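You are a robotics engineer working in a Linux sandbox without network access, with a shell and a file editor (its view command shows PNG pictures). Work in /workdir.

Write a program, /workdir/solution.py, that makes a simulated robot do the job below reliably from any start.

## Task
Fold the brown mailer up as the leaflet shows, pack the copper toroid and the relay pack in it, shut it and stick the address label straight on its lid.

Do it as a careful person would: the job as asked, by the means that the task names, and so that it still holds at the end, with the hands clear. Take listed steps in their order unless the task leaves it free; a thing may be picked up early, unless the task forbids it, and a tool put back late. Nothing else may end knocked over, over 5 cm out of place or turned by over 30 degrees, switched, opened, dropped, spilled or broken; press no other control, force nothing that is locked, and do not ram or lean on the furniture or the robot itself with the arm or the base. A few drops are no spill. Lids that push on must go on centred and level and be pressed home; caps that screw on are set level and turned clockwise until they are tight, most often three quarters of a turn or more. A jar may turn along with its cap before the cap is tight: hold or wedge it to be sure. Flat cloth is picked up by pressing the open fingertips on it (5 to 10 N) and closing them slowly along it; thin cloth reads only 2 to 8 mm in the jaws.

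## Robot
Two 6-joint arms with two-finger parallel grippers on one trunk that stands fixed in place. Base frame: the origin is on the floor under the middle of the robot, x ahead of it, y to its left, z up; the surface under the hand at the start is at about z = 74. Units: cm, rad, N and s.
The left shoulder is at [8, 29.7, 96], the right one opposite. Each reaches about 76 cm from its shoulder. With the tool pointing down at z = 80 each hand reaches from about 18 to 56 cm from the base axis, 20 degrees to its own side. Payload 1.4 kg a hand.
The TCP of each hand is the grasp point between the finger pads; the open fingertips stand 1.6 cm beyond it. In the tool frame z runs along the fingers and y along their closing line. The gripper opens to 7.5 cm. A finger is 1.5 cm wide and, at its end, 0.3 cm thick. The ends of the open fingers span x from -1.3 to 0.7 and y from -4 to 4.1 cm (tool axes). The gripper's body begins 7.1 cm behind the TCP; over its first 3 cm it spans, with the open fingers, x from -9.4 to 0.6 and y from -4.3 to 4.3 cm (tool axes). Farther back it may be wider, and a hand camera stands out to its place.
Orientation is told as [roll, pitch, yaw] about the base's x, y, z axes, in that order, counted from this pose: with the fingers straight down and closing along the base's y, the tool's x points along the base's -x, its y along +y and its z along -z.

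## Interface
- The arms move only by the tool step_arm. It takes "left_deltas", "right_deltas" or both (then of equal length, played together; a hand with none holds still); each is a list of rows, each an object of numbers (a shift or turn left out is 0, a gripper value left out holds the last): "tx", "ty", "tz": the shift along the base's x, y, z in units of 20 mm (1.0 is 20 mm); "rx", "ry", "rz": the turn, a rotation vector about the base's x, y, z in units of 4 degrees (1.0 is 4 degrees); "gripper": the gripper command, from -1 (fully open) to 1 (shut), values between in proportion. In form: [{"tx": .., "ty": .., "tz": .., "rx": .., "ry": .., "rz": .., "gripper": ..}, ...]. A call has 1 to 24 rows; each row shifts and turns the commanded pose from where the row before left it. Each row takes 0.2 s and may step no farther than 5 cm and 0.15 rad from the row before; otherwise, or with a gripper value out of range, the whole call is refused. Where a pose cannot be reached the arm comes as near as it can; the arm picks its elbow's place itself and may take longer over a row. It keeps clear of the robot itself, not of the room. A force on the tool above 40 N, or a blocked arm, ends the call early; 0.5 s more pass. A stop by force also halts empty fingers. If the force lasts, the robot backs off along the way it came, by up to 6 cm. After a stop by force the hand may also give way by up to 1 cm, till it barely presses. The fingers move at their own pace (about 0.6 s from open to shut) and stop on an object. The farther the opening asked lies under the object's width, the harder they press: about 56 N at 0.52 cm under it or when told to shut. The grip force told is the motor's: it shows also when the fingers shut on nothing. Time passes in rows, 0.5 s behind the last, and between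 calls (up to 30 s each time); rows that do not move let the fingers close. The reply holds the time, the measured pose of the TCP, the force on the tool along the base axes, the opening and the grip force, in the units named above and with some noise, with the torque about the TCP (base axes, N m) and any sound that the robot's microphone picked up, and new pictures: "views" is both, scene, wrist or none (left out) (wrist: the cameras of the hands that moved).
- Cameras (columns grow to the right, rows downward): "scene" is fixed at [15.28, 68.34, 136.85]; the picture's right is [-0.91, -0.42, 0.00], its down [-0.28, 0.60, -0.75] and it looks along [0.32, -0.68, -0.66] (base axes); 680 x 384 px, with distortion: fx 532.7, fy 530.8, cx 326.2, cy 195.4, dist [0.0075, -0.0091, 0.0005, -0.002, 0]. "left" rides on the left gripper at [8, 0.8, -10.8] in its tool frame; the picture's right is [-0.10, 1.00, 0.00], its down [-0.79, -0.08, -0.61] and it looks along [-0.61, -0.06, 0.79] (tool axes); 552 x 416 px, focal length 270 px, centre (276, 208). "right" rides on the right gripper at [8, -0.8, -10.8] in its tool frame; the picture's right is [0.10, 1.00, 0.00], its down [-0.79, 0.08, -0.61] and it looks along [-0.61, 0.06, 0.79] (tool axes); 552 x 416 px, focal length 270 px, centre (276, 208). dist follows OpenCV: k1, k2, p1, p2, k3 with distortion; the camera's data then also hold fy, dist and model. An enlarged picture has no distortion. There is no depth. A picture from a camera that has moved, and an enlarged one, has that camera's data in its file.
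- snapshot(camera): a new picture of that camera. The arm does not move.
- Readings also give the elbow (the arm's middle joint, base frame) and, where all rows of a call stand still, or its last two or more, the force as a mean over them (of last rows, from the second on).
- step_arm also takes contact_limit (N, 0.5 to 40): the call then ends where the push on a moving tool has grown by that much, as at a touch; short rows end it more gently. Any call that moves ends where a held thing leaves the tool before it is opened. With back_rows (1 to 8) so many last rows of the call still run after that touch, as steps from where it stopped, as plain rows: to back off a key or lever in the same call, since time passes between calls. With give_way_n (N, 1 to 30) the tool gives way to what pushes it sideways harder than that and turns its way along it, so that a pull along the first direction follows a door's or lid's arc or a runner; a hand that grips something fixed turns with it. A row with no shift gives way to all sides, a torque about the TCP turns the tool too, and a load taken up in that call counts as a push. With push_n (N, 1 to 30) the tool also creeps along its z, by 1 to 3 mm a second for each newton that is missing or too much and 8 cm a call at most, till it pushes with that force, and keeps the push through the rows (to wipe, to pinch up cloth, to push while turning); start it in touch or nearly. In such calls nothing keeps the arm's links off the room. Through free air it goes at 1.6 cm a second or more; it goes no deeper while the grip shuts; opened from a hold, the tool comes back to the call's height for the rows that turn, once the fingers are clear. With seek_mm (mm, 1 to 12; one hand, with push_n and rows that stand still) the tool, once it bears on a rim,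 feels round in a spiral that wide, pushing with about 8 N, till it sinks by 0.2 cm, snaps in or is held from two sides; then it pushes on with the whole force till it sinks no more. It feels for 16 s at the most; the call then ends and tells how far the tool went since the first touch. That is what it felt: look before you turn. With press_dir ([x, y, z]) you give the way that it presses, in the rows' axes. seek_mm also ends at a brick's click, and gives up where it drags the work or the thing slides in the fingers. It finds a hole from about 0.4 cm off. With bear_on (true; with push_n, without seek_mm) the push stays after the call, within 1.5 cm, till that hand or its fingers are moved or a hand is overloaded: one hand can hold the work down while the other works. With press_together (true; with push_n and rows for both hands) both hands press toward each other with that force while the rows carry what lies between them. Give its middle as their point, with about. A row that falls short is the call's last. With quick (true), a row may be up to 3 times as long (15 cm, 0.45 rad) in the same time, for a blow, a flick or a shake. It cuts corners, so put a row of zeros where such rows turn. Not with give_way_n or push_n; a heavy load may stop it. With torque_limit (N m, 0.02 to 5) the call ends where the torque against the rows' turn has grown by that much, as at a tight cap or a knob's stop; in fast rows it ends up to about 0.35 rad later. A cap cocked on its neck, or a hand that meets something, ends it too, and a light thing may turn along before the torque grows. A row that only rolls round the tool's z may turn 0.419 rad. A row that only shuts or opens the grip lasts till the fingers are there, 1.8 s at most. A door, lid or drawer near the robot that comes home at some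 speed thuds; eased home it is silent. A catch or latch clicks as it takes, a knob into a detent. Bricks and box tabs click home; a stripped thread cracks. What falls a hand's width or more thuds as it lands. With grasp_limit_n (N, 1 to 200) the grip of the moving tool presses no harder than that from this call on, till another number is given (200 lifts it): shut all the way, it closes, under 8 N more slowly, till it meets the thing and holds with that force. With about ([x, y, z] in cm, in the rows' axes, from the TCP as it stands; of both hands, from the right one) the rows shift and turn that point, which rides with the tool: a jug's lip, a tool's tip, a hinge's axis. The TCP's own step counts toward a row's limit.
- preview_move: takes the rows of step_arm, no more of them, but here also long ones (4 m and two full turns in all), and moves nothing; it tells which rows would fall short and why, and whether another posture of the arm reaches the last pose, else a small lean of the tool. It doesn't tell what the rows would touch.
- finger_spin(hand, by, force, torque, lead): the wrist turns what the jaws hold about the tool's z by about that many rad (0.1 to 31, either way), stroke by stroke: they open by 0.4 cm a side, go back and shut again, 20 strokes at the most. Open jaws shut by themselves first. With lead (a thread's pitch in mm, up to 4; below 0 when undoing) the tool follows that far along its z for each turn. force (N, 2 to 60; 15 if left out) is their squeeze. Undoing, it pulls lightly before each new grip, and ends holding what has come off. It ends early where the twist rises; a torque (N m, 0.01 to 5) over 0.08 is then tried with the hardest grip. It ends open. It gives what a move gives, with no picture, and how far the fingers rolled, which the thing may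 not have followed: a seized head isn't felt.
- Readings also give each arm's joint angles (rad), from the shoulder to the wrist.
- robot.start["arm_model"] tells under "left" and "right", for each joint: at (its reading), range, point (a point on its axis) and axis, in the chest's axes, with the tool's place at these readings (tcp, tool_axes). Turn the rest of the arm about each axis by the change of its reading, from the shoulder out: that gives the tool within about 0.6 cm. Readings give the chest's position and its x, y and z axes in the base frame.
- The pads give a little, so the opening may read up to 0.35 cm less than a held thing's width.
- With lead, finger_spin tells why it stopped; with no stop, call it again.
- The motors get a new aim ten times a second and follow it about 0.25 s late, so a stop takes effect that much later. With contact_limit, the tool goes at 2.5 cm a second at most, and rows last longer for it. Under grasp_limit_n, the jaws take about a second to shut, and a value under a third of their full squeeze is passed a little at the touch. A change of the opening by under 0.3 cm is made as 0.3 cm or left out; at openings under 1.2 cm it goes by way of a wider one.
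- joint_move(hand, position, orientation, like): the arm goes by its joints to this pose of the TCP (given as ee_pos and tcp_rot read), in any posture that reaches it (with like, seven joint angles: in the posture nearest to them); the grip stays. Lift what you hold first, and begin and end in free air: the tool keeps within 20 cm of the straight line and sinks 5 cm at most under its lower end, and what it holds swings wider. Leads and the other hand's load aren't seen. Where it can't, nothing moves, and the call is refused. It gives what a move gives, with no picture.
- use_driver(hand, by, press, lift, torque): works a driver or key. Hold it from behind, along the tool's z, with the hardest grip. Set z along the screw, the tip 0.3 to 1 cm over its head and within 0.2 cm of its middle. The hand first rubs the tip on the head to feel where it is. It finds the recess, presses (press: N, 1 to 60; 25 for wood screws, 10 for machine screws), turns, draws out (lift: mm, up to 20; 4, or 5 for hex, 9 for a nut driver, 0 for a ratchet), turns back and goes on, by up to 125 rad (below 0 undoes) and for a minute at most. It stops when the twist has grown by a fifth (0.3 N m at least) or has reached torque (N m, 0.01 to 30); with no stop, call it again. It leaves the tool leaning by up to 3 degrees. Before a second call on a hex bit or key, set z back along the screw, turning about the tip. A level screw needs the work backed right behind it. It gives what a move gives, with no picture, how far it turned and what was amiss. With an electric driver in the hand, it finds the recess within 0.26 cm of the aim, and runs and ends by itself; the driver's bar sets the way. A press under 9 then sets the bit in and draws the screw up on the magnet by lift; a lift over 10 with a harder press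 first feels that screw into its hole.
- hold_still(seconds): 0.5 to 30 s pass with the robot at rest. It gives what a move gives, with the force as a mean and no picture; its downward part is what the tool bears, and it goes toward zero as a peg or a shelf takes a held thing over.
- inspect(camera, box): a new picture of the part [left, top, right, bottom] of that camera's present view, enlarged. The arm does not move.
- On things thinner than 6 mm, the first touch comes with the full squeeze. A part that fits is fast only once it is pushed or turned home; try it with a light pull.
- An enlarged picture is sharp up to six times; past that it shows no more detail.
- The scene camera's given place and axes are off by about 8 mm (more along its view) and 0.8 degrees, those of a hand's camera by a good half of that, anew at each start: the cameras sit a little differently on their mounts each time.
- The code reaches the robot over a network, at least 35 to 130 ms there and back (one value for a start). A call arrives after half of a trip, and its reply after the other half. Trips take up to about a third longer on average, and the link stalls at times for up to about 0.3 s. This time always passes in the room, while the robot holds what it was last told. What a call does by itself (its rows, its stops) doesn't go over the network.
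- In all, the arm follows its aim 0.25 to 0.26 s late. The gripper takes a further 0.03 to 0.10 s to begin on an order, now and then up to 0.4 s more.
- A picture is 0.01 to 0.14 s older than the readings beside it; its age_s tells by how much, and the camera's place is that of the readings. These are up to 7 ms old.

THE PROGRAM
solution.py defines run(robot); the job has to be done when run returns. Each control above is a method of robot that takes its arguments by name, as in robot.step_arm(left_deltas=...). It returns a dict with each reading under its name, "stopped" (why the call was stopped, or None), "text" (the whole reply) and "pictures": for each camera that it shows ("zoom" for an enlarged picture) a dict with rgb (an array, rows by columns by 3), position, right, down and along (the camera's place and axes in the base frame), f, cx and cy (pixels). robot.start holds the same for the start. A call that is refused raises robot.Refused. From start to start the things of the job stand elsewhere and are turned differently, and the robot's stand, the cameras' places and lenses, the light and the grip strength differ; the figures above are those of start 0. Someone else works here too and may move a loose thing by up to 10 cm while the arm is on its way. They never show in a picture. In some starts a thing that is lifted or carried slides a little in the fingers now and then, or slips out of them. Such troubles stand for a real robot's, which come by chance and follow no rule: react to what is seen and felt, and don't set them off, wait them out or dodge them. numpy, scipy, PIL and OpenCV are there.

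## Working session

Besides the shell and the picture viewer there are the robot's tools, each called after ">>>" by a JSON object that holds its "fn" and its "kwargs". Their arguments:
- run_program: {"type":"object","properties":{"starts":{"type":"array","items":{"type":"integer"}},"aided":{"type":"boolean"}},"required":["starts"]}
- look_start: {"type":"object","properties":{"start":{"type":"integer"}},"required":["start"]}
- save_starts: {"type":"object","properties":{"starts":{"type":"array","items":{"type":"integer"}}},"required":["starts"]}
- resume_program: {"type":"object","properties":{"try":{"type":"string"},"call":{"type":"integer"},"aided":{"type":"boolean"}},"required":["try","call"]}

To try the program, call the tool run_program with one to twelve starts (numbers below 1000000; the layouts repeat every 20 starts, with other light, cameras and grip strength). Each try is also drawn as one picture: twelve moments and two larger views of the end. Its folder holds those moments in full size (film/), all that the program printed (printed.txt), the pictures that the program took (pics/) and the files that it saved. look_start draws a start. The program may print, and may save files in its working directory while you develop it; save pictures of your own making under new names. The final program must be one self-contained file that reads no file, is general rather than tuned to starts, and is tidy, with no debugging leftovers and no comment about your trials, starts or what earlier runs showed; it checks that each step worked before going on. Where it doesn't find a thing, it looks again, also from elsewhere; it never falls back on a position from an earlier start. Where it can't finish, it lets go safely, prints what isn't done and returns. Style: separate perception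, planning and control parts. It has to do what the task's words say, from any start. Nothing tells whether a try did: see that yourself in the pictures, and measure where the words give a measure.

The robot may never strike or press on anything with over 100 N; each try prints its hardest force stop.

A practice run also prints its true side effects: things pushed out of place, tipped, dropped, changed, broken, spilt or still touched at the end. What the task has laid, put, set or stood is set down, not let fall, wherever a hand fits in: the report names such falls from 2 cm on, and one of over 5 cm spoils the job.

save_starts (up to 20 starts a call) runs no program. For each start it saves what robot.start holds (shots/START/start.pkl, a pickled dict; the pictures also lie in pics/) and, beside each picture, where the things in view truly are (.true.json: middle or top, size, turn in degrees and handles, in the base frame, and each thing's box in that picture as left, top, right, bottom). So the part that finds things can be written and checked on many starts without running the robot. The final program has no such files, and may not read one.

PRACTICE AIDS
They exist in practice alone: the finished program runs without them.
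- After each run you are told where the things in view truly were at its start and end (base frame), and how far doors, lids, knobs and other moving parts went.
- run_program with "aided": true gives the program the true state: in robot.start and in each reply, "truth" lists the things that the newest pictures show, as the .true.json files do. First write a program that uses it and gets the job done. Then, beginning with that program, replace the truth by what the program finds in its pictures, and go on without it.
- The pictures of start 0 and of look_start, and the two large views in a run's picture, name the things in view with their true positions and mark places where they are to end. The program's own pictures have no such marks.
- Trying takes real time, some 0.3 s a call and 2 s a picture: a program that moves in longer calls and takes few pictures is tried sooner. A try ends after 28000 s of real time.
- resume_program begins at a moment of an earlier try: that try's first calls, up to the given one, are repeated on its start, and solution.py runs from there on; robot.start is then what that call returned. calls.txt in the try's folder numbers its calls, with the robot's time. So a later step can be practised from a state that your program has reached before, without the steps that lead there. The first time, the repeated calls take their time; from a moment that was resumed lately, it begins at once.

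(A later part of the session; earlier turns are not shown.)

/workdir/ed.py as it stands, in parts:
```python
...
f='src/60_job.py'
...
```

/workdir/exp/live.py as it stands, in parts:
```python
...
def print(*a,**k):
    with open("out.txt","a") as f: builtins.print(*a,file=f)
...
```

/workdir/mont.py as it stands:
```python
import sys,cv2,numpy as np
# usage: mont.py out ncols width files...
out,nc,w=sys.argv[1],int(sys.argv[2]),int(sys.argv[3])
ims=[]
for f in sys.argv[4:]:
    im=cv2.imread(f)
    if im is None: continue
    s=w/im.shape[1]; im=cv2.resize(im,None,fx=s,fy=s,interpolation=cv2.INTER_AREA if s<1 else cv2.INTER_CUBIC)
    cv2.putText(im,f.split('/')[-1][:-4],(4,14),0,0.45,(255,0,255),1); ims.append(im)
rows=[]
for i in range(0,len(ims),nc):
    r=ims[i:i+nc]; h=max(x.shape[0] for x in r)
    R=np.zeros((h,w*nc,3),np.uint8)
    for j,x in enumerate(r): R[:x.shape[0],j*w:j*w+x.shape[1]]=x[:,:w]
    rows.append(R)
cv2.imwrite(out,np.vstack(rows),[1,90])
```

View /workdir/v/a.jpg

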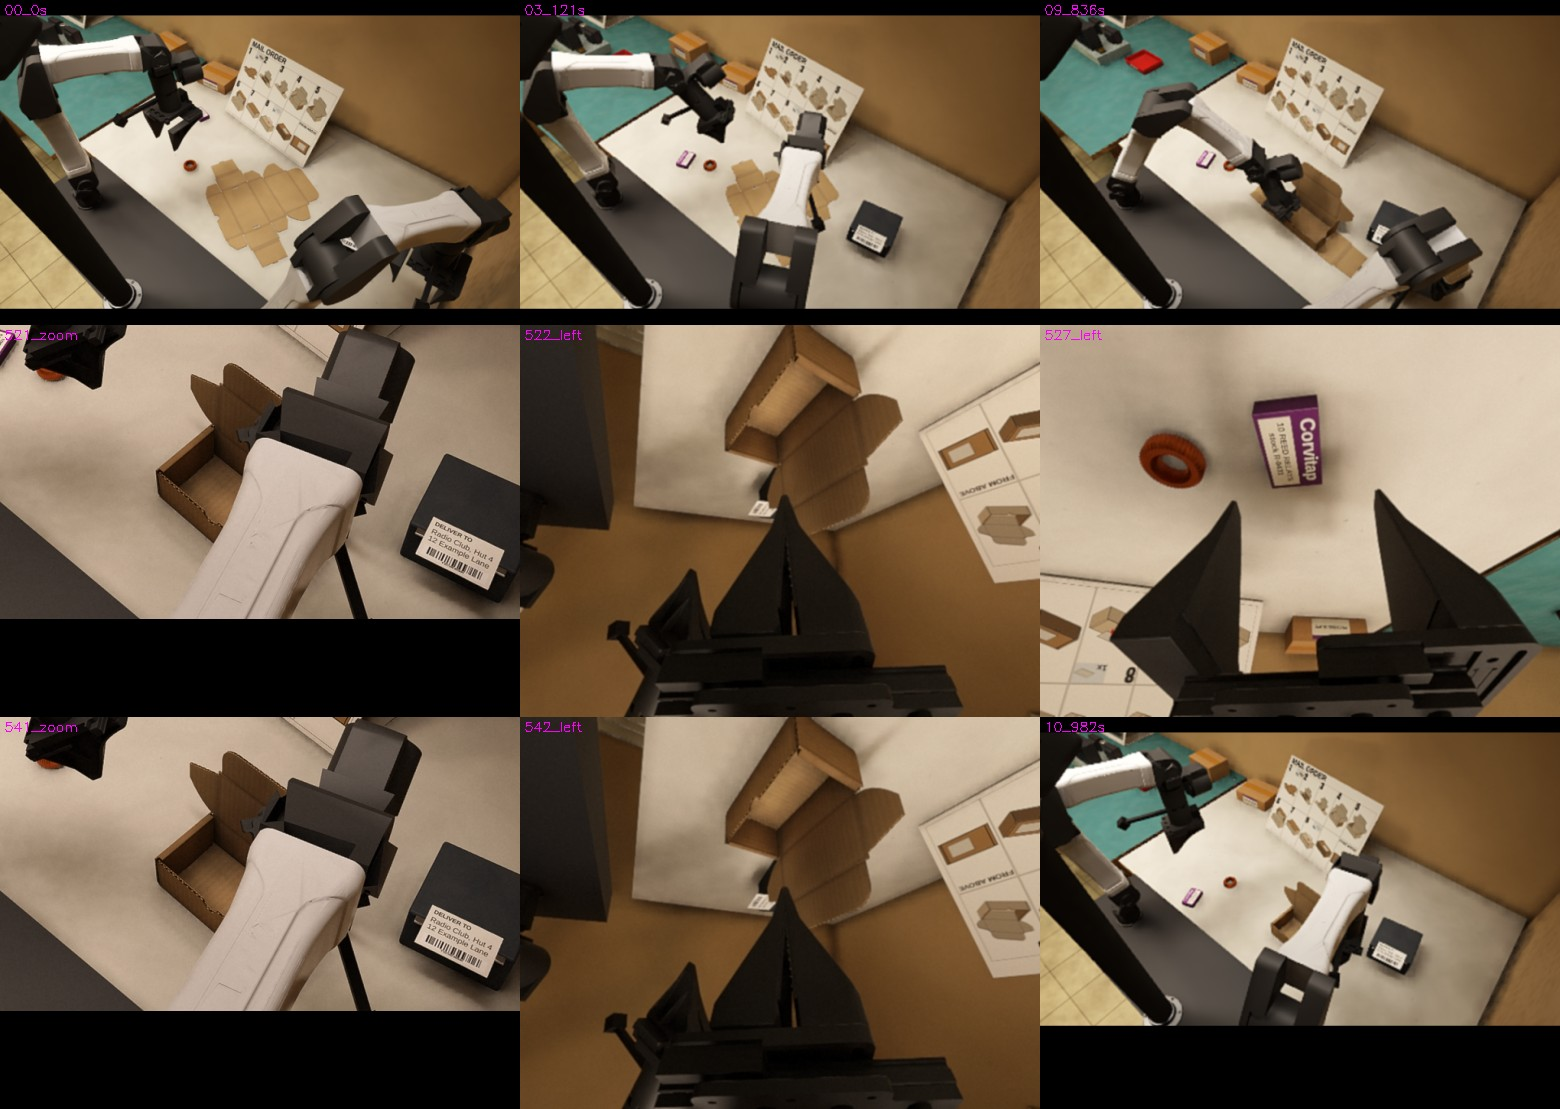

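```bash
cd /workdir; P=runs/144_start203/pics; ls $P | grep -v json | tail -42 | tr '\n' ' '; echo; tail -150 runs/144_start203/calls.txt | awk '{printf "%s:%s:%s ", $1,$2,substr($4,1,4)}'; echo; grep -n "class Shutting" -A95 src/36_pushes.py
```

```text
576_left.png 577_right.png 579_right.png 585_left.png 621_zoom.png 622_left.png 623_right.png 628_right.png 635_left.png 669_zoom.png 670_left.png 671_right.png 675_left.png 676_right.png 681_zoom.png 682_left.png 683_right.png 687_right.png 692_left.png 714_zoom.png 715_left.png 716_right.png 721_right.png 724_left.png 746_zoom.png 747_left.png 748_right.png 751_left.png 752_right.png 757_zoom.png 758_left.png 759_right.png 765_right.png 773_left.png 792_zoom.png 793_left.png 794_right.png 800_right.png 808_left.png 827_zoom.png 828_left.png 829_right.png 
621:1314.1:step 622:1319.4:step 623:1319.6:insp 624:1319.7:snap 625:1319.8:snap 626:1328.0:step 627:1330.6:step 628:1331.6:step 629:1331.6:snap 630:1333.9:step 631:1334.8:step 632:1335.8:step 633:1336.7:step 634:1336.8:snap 635:1340.4:step 636:1342.0:step 637:1343.0:step 638:1343.9:step 639:1344.9:step 640:1346.6:step 641:1347.6:step 642:1348.7:step 643:1349.9:step 644:1350.8:step 645:1352.0:step 646:1353.2:step 647:1354.1:step 648:1355.1:step 649:1359.7:step 650:1390.2:hold 651:1392.2:step 652:1393.6:step 653:1395.3:step 654:1400.7:step 655:1400.7:insp 656:1400.8:snap 657:1400.8:snap 658:1409.3:step 659:1412.1:step 660:1413.1:step 661:1414.0:step 662:1414.1:snap 663:1416.3:step 664:1417.3:step 665:1417.4:snap 666:1421.0:step 667:1422.6:step 668:1423.5:step 669:1424.5:step 670:1425.5:step 671:1427.4:step 672:1428.6:step 673:1429.5:step 674:1430.5:step 675:1431.6:step 676:1432.6:step 677:1433.5:step 678:1434.7:step 679:1439.3:step 680:1469.8:hold 681:1471.8:step 682:1473.2:step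 683:1474.9:step 684:1480.5:step 685:1482.2:step 686:1482.2:insp 687:1482.3:snap 688:1482.3:snap 689:1488.6:step 690:1489.6:step 691:1489.6:snap 692:1489.7:snap 693:1492.3:step 694:1494.7:step 695:1496.5:step 696:1500.9:step 697:1501.0:insp 698:1501.0:snap 699:1501.1:snap 700:1513.7:step 701:1516.0:step 702:1516.9:step 703:1517.8:step 704:1517.9:snap 705:1520.4:step 706:1521.3:step 707:1522.5:step 708:1523.4:step 709:1524.4:step 710:1525.3:step 711:1526.3:step 712:1526.3:snap 713:1530.0:step 714:1531.7:step 715:1532.7:step 716:1533.6:step 717:1534.6:step 718:1536.6:step 719:1537.5:step 720:1538.9:step 721:1540.0:step 722:1541.0:step 723:1542.2:step 724:1543.1:step 725:1547.7:step 726:1578.2:hold 727:1580.2:step 728:1581.6:step 729:1583.5:step 730:1588.3:step 731:1588.3:insp 732:1588.4:snap 733:1588.4:snap 734:1601.0:step 735:1604.6:step 736:1605.6:step 737:1606.5:step 738:1606.6:snap 739:1608.7:step 740:1609.6:step 741:1610.5:step 742:1611.5:step 743:1612.5:step 744:1613.4:step 745:1614.4:step 746:1614.5:snap 747:1618.5:step 748:1620.0:step 749:1621.0:step 750:1622.0:step 751:1622.9:step 752:1624.9:step 753:1625.8:step 754:1627.0:step 755:1628.2:step 756:1629.2:step 757:1630.3:step 758:1634.9:step 759:1665.5:hold 760:1667.5:step 761:1668.8:step 762:1670.6:step 763:1676.2:step 764:1677.1:step 765:1677.2:insp 766:1677.2:snap 767:1677.3:snap 768:1679.8:step 769:1680.7:step 770:1683.1:step 
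330:class Shutting:
331-    """Shuts the lid with one open hand: its front finger bends the tuck in, the other closes on the lid behind it,
332-    the wedge so held is led in behind the front wall, and the rear finger presses the lid down. The other hand keeps
333-    the mailer from sliding."""
334-
335-    REACH, WIDE = 3.6, 5.6  # of the fingertips beyond the tuck's crease, and their opening at first
336-
337-    def __init__(self, hand, angles, side, first):
338-        """The wrist leans to the side throughout, and at first by so many degrees to the front."""
339-        self.hand, self.rest, self.hold = hand, angles, None
340-        self.upright = aimed(Z + SIDES[hand] * X * math.tan(rad(side)), SIDES[hand] * X)
341-        mixes = lambda a, b, count: np.linspace(a, b, count + 1)[1:]
342-        lid = deg(angles["lid"])
343-        ahead = np.clip(lid - 20, 0, 24)
344-        start = vec(lid, min(deg(angles["tuck"]), 60), first + ahead / 2)
345-        bent, wedged = vec(10, 100, -20) + ahead * vec(1, 0.3, 1.15), vec(18, 102, self.REACH) + ahead * vec(1, 0.3, 0)
346-        self.approach = raised(self.step("tuck", start[:2], start[2], self.WIDE).target, 2.5)
347-        self.bending = [Step(raised(self.approach, -down), self.WIDE) for down in (1, 1.8, 2.4)]
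348-        self.bending += [self.step("tuck", row[:2], row[2], self.WIDE, row[3]) for row in mixes([*start, 0.8], [*bent, 2.5], 7)]
349-        self.bending += [self.step("tuck", row[:2], *row[2:], 2.5)
350-                         for row in mixes([*bent, self.WIDE], [*wedged[:2], *self.wedge(*wedged)], 4)]
351-        course = [*mixes(wedged, [46, 110, 3.5], 8 - int(ahead / 4)), (49, 114, 3.4), (52, 118, 3.2), (55, 120, 3), (58, 119, 2.8),
352-                  (62, 115, 2.6), (66, 111, 2.35), (70, 108, 2.1), (74, 105, 1.9)]
353-        self.leading = [self.step("lid", row[:2], *self.wedge(*row), 3, np.interp(row[0], [20, 60], [2.5, 1])) for row in course]
354-        self.pressing = [self.step("lid", (lid, 90), lean, width, force) for lid, lean, width, force in (
355-            (75, 11, 3.8, 3.5), (75.5, 6, 4.2, 4), (76, 2, 4.7, 4), (77, 0, 5.4, 4.5), (79, 0, 6.4, 5), (81, 0, 6.4, 5),
356-            (84, 0, 6.4, 6), (87, 0, 6.4, 8), (90, 0, 6.4, 10), (90, 0, 6.4, 13), (90, 0, 6.4, 13))]
357-
358-    def state(self, lid, tuck):
359-        return {**self.rest, "lid": rad(lid), "tuck": rad(tuck)}
360-
361-    def wedge(self, lid, tuck, reach):
362-        """The wrist's lean and the opening with one fingertip on the lid and the other so far along the tuck."""
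363-        along = lambda angle: vec(-math.sin(rad(angle)), math.cos(rad(angle)))
364-        back, up = -self.REACH * along(lid) - reach * along(lid + tuck)
365-        return deg(math.atan2(up, back)), math.hypot(back, up)
366-
367-    def step(self, panel, state, lean, width, down=0.0, forward=0.0):
368-        """The step with a fingertip on the tuck or the lid, at these angles of the two; the wrist leans to the front."""
369-        way, axes = 1 if panel == "tuck" else -1, rot(X * rad(lean)) @ self.upright
370-        spot = vec(SIDES[self.hand], PANELS["tuck"][1][1] + way * self.REACH, 0)
371-        tip = vec(0.6, -way * np.sign(self.upright[1, 1]) * width / 2, TIP)
372-        return Step(placed(axes, apply(panel_poses(self.state(*state))[panel], spot), tip), width, -Z * down - Y * forward, tip)
373-
374-    def fits(self, room, frame, _):
375-        stroke = [Step(self.approach, self.WIDE)] + self.bending[::3] + self.leading[::-3] + self.pressing[::2]
376-        if not room.allows(self.hand, [step.within(frame) for step in stroke], None):
377-            return False
378-        s = -SIDES[self.hand]
379-        stops = [FrontStop(leaning(s * side, front, s * X + Y * turn), s * along)
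380-                 for along in (0, 0.7, 1.5, 2.5, 3.5) for side in (56, 64, 48) for front in (14, 24) for turn in (0, 0.5, 1.2)]
381-        self.hold = choose_hold(room, OTHER[self.hand], frame, stops, stroke, [self.rest, self.state(46, 110)])
382-        return self.hold is not None
383-
384-
385-def shuttings(angles):
386-    return (Shutting(hand, angles, side, first) for first in (-8, 4) for side in (30, 40) for hand in HANDS)
```

```bash
cd /workdir; P=runs/144_start203/pics; python3 mont.py v/a.jpg 4 400 $P/576_left.png $P/577_right.png $P/579_right.png $P/585_left.png $P/622_left.png $P/623_right.png $P/628_right.png $P/635_left.png $P/669_zoom.png $P/670_left.png $P/671_right.png $P/692_left.png $P/714_zoom.png $P/715_left.png $P/716_right.png $P/724_left.png; sed -n 500,622p runs/144_start203/calls.txt | awk '{printf "%s:%s:%s ", $1,$2,substr($4,1,4)}'
```

```text
500:1046.1:step 501:1046.1:snap 502:1052.3:step 503:1053.2:step 504:1054.2:step 505:1054.2:snap 506:1056.9:step 507:1058.5:step 508:1063.9:step 509:1064.9:step 510:1070.7:step 511:1075.4:step 512:1100.9:hold 513:1106.4:step 514:1109.1:step 515:1110.8:step 516:1112.2:step 517:1115.6:step 518:1121.2:step 519:1124.2:step 520:1124.2:insp 521:1124.3:snap 522:1124.4:snap 523:1137.5:step 524:1137.5:snap 525:1139.5:step 526:1140.5:step 527:1141.5:step 528:1142.4:step 529:1143.4:step 530:1143.4:snap 531:1147.6:step 532:1149.6:step 533:1151.6:step 534:1153.0:step 535:1153.9:step 536:1154.9:step 537:1155.8:step 538:1156.9:step 539:1158.5:step 540:1160.6:step 541:1163.0:step 542:1164.0:step 543:1164.9:step 544:1167.3:step 545:1168.2:step 546:1170.2:step 547:1171.2:step 548:1172.5:step 549:1174.0:step 550:1175.0:step 551:1176.0:step 552:1177.6:step 553:1179.3:step 554:1180.2:step 555:1181.2:step 556:1182.2:step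 557:1186.8:step 558:1188.8:step 559:1190.1:step 560:1191.1:step 561:1192.8:step 562:1193.8:step 563:1199.3:step 564:1200.9:step 565:1201.0:insp 566:1201.0:snap 567:1201.1:snap 568:1210.5:step 569:1212.3:step 570:1213.2:step 571:1214.2:step 572:1214.2:snap 573:1216.5:step 574:1217.4:step 575:1218.4:step 576:1219.3:step 577:1220.3:step 578:1221.2:step 579:1221.3:snap 580:1225.0:step 581:1226.9:step 582:1228.4:step 583:1229.3:step 584:1230.3:step 585:1232.3:step 586:1233.2:step 587:1234.2:step 588:1235.1:step 589:1237.1:step 590:1238.0:step 591:1239.9:step 592:1241.3:step 593:1242.4:step 594:1243.4:step 595:1244.5:step 596:1245.5:step 597:1246.4:step 598:1247.4:step 599:1248.5:step 600:1249.5:step 601:1250.4:step 602:1251.4:step 603:1252.4:step 604:1253.3:step 605:1257.9:step 606:1288.5:hold 607:1290.4:step 608:1291.8:step 609:1293.5:step 610:1298.9:step 611:1298.9:insp 612:1299.0:snap 613:1299.0:snap 614:1306.0:step 615:1306.9:step 616:1307.9:step 617:1307.9:snap 618:1308.0:snap 619:1310.8:step 620:1312.1:step 621:1314.1:step 622:1319.4:step 
```

View /workdir/v/a.jpg

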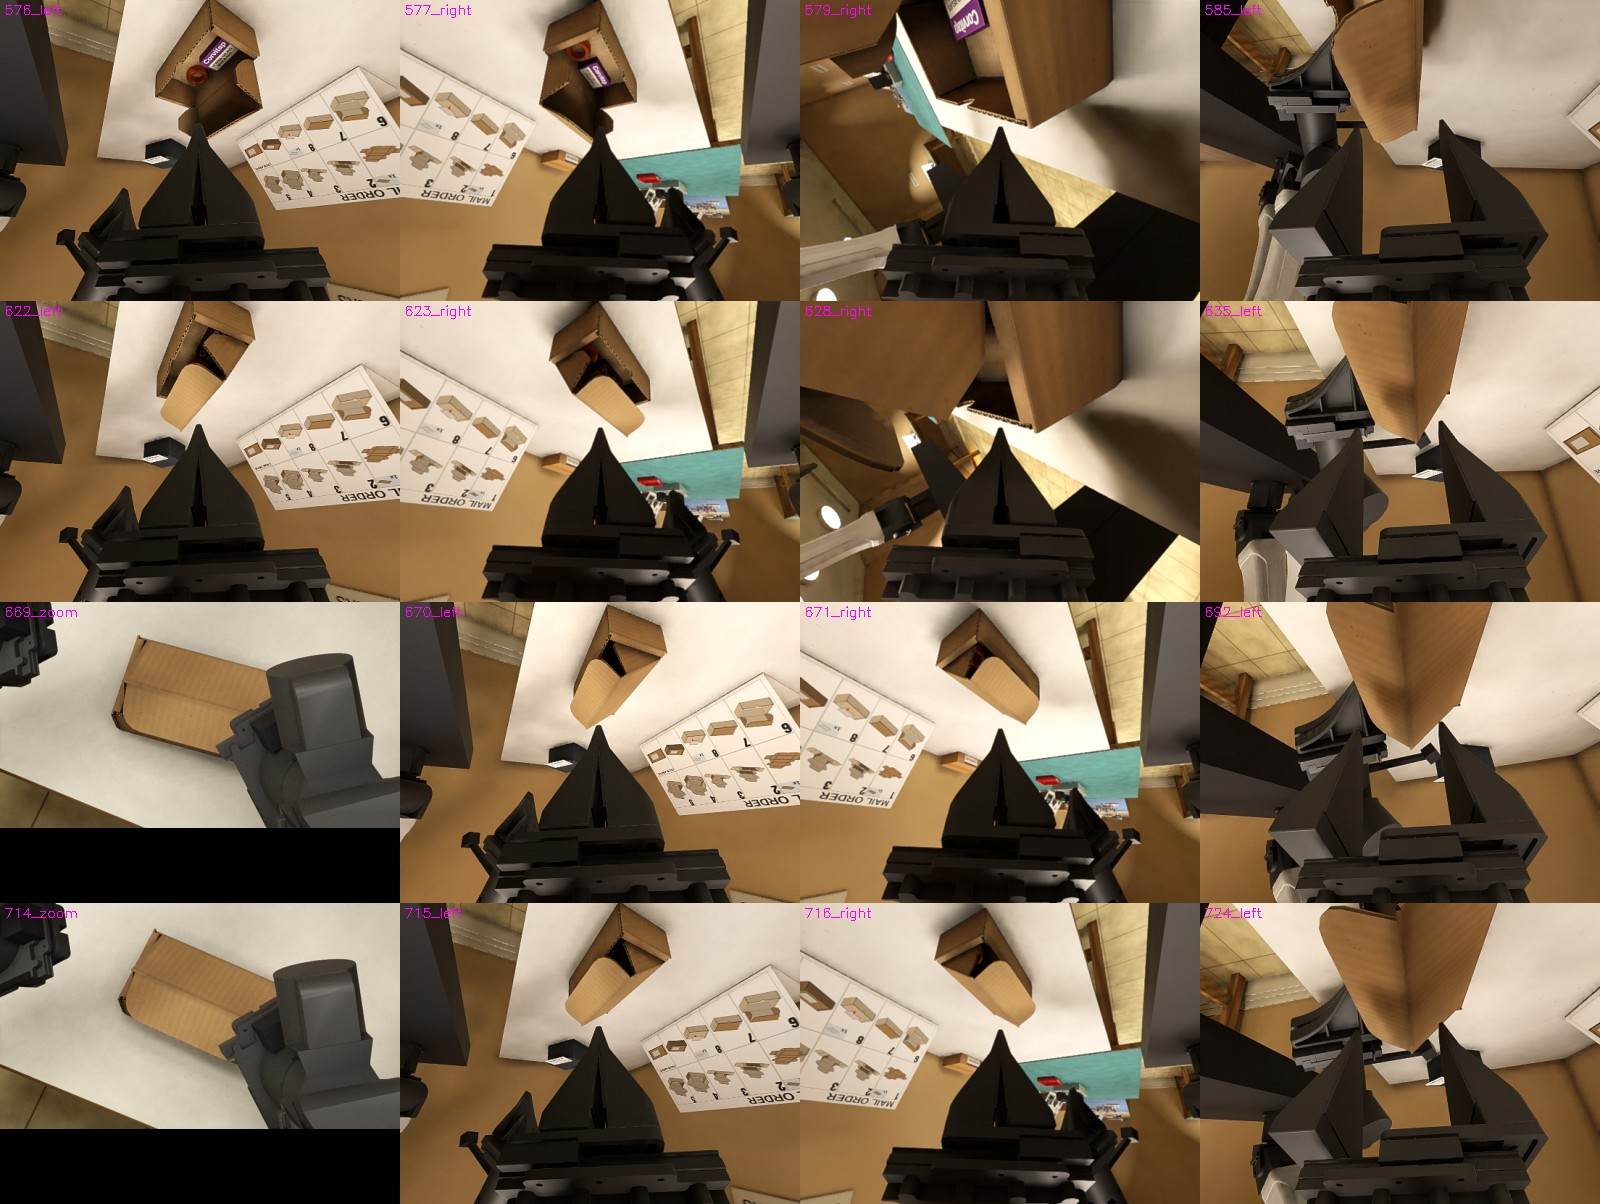

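```bash
cd /workdir; cat > crop.py <<'E'
import sys,cv2,numpy as np
out=sys.argv[1]; n=int(sys.argv[2]); ims=[]
for a in sys.argv[3:]:
    f,*b=a.split(':'); im=cv2.imread(f)
    if b:
        x,y,w=map(int,b); im=im[y:y+w,x:x+w]
    im=cv2.resize(im,(500,500*im.shape[0]//im.shape[1]),interpolation=cv2.INTER_CUBIC)
    im=(255*(im/255.)**0.65).astype(np.uint8)
    c=np.zeros((500,500,3),np.uint8); c[:min(500,im.shape[0])]=im[:500]
    cv2.putText(c,f.split('/')[-1],(4,14),0,0.5,(255,0,255),1); ims.append(c)
while len(ims)%n: ims.append(ims[0]*0)
cv2.imwrite(out,np.vstack([np.hstack(ims[i:i+n]) for i in range(0,len(ims),n)]))
E
P=runs/144_start203/pics; python3 crop.py v/a.jpg 3 $P/576_left.png:190:0:200 $P/577_right.png:170:0:200 $P/579_right.png:100:0:300 $P/622_left.png:190:0:200 $P/623_right.png:170:0:200 $P/670_left.png:190:0:200 $P/671_right.png:170:0:200 $P/828_left.png:190:0:200 $P/829_right.png:170:0:200; ls runs/144_start203/film; sed -n 1,98p src/10_mailer.py | grep -n -i "wing\|tuck\|lid" 
```

```text
00_0s.png
01_48s.png
02_81s.png
03_136s.png
04_239s.png
05_341s.png
06_568s.png
07_739s.png
08_927s.png
09_1161s.png
10_1360s.png
11_1683s.png
16:    tuck = [(5.07 + 2.2 * math.cos(a), 21.82 + 2.2 * math.sin(a)) for a in rad([0, 22.5, 45, 67.5, 90])]
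21:        "lid": ("back", (0, 10.17), X, _mirrored([(7.8, 10.17), (7.8, 18.98)])),
22:        "tuck": ("lid", (0, 18.88), X, _mirrored([(7.27, 18.88)] + tuck)),
25:    wing = [(7.7, 10.45), (8.6, 10.6), (9.6, 11.08), (10.64, 11.92), (11.6, 13.0), (12.44, 14.2), (12.44, 16.62),
36:        add("wing", "lid", wing, 7.7)
44:WINGS = ("left wing", "right wing")
54:    """Whether the base, left to itself, is tipped up by the weight of the lid, which then lies flat."""
```

View /workdir/v/a.jpg

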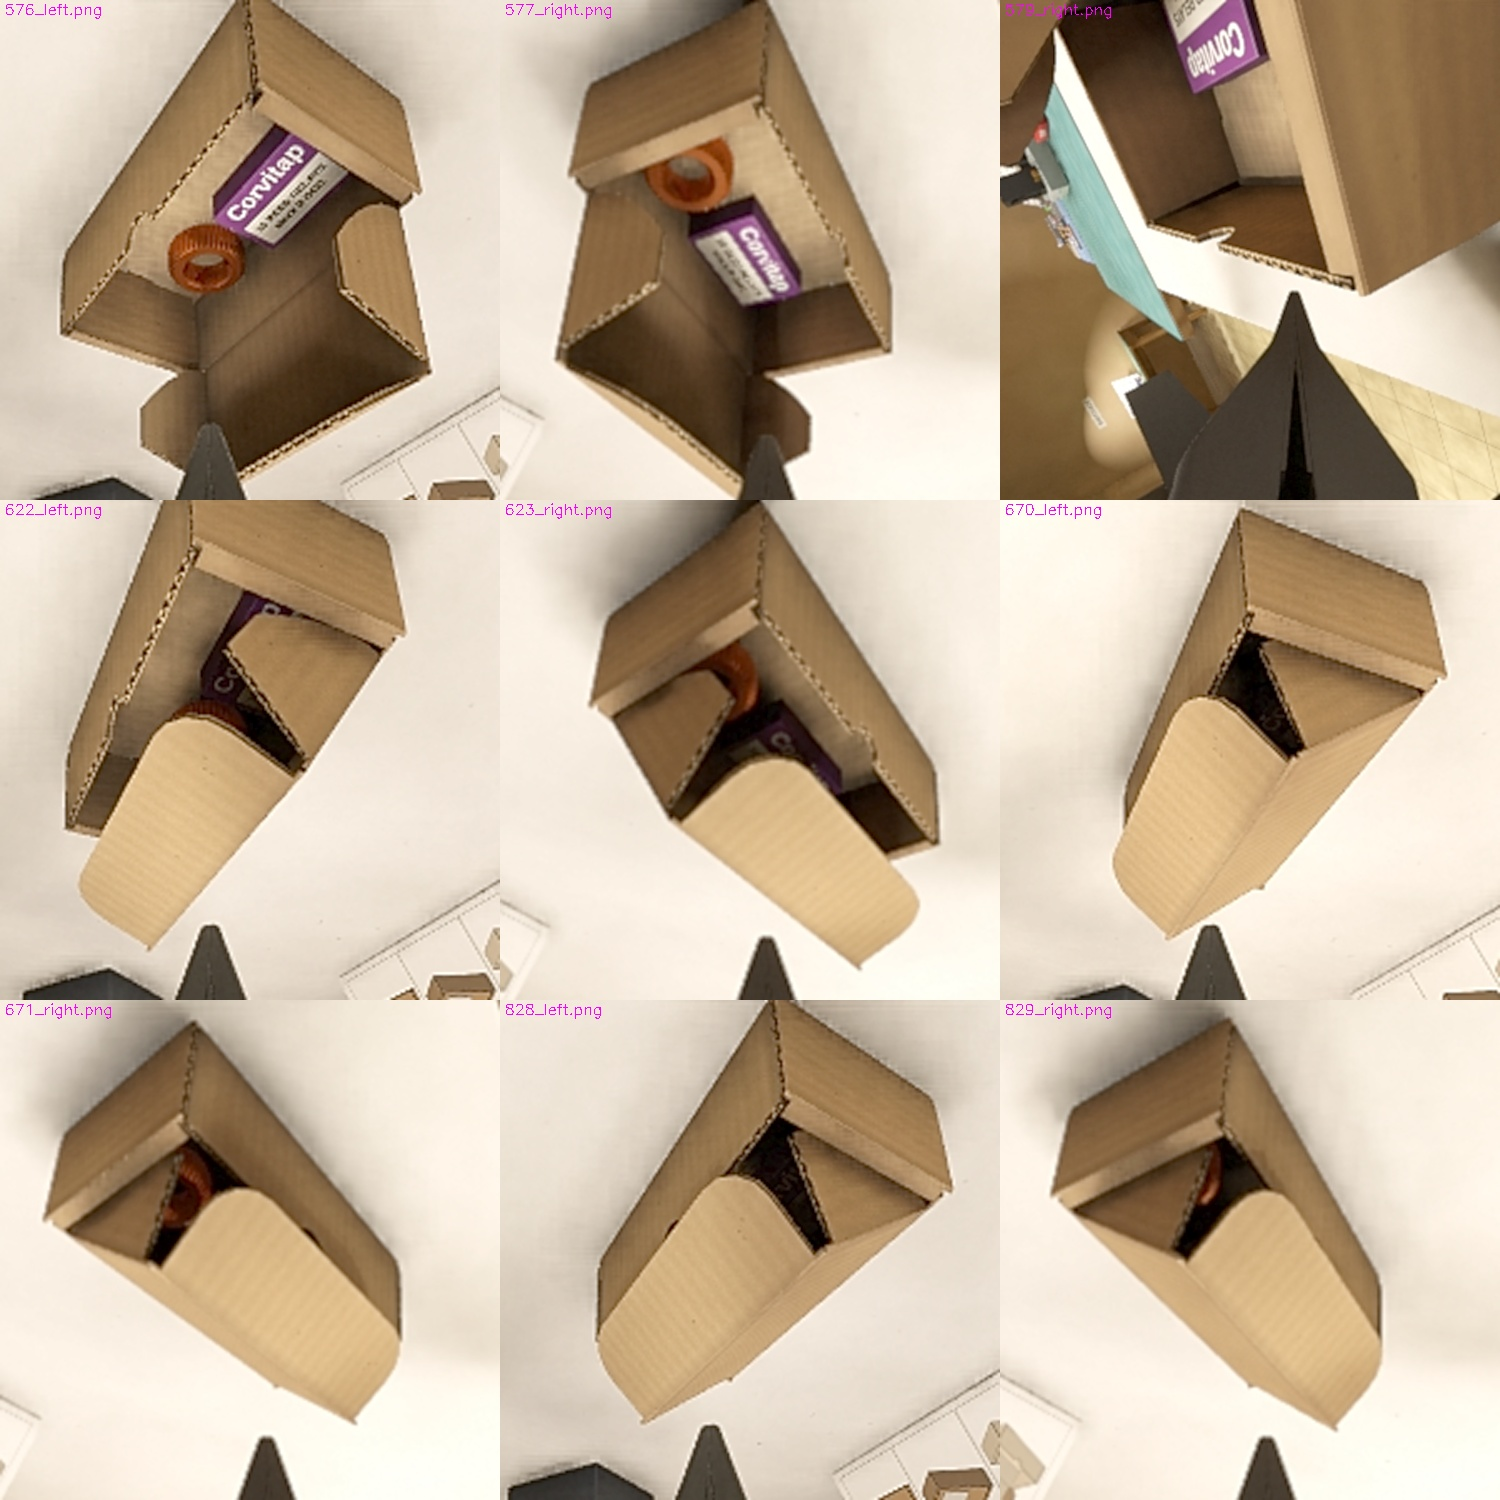

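```bash
cd /workdir; F=runs/144_start203/film; python3 -c "
import cv2
for f in ('09_1161s','10_1360s','11_1683s'):
    print(cv2.imread('$F/'+f+'.png').shape)"; python3 mont.py v/a.jpg 2 800 $F/09_1161s.png $F/10_1360s.png $F/11_1683s.png runs/144_start203/pics/827_zoom.png
```

```text
(400, 640, 3)
(400, 640, 3)
(400, 640, 3)
```

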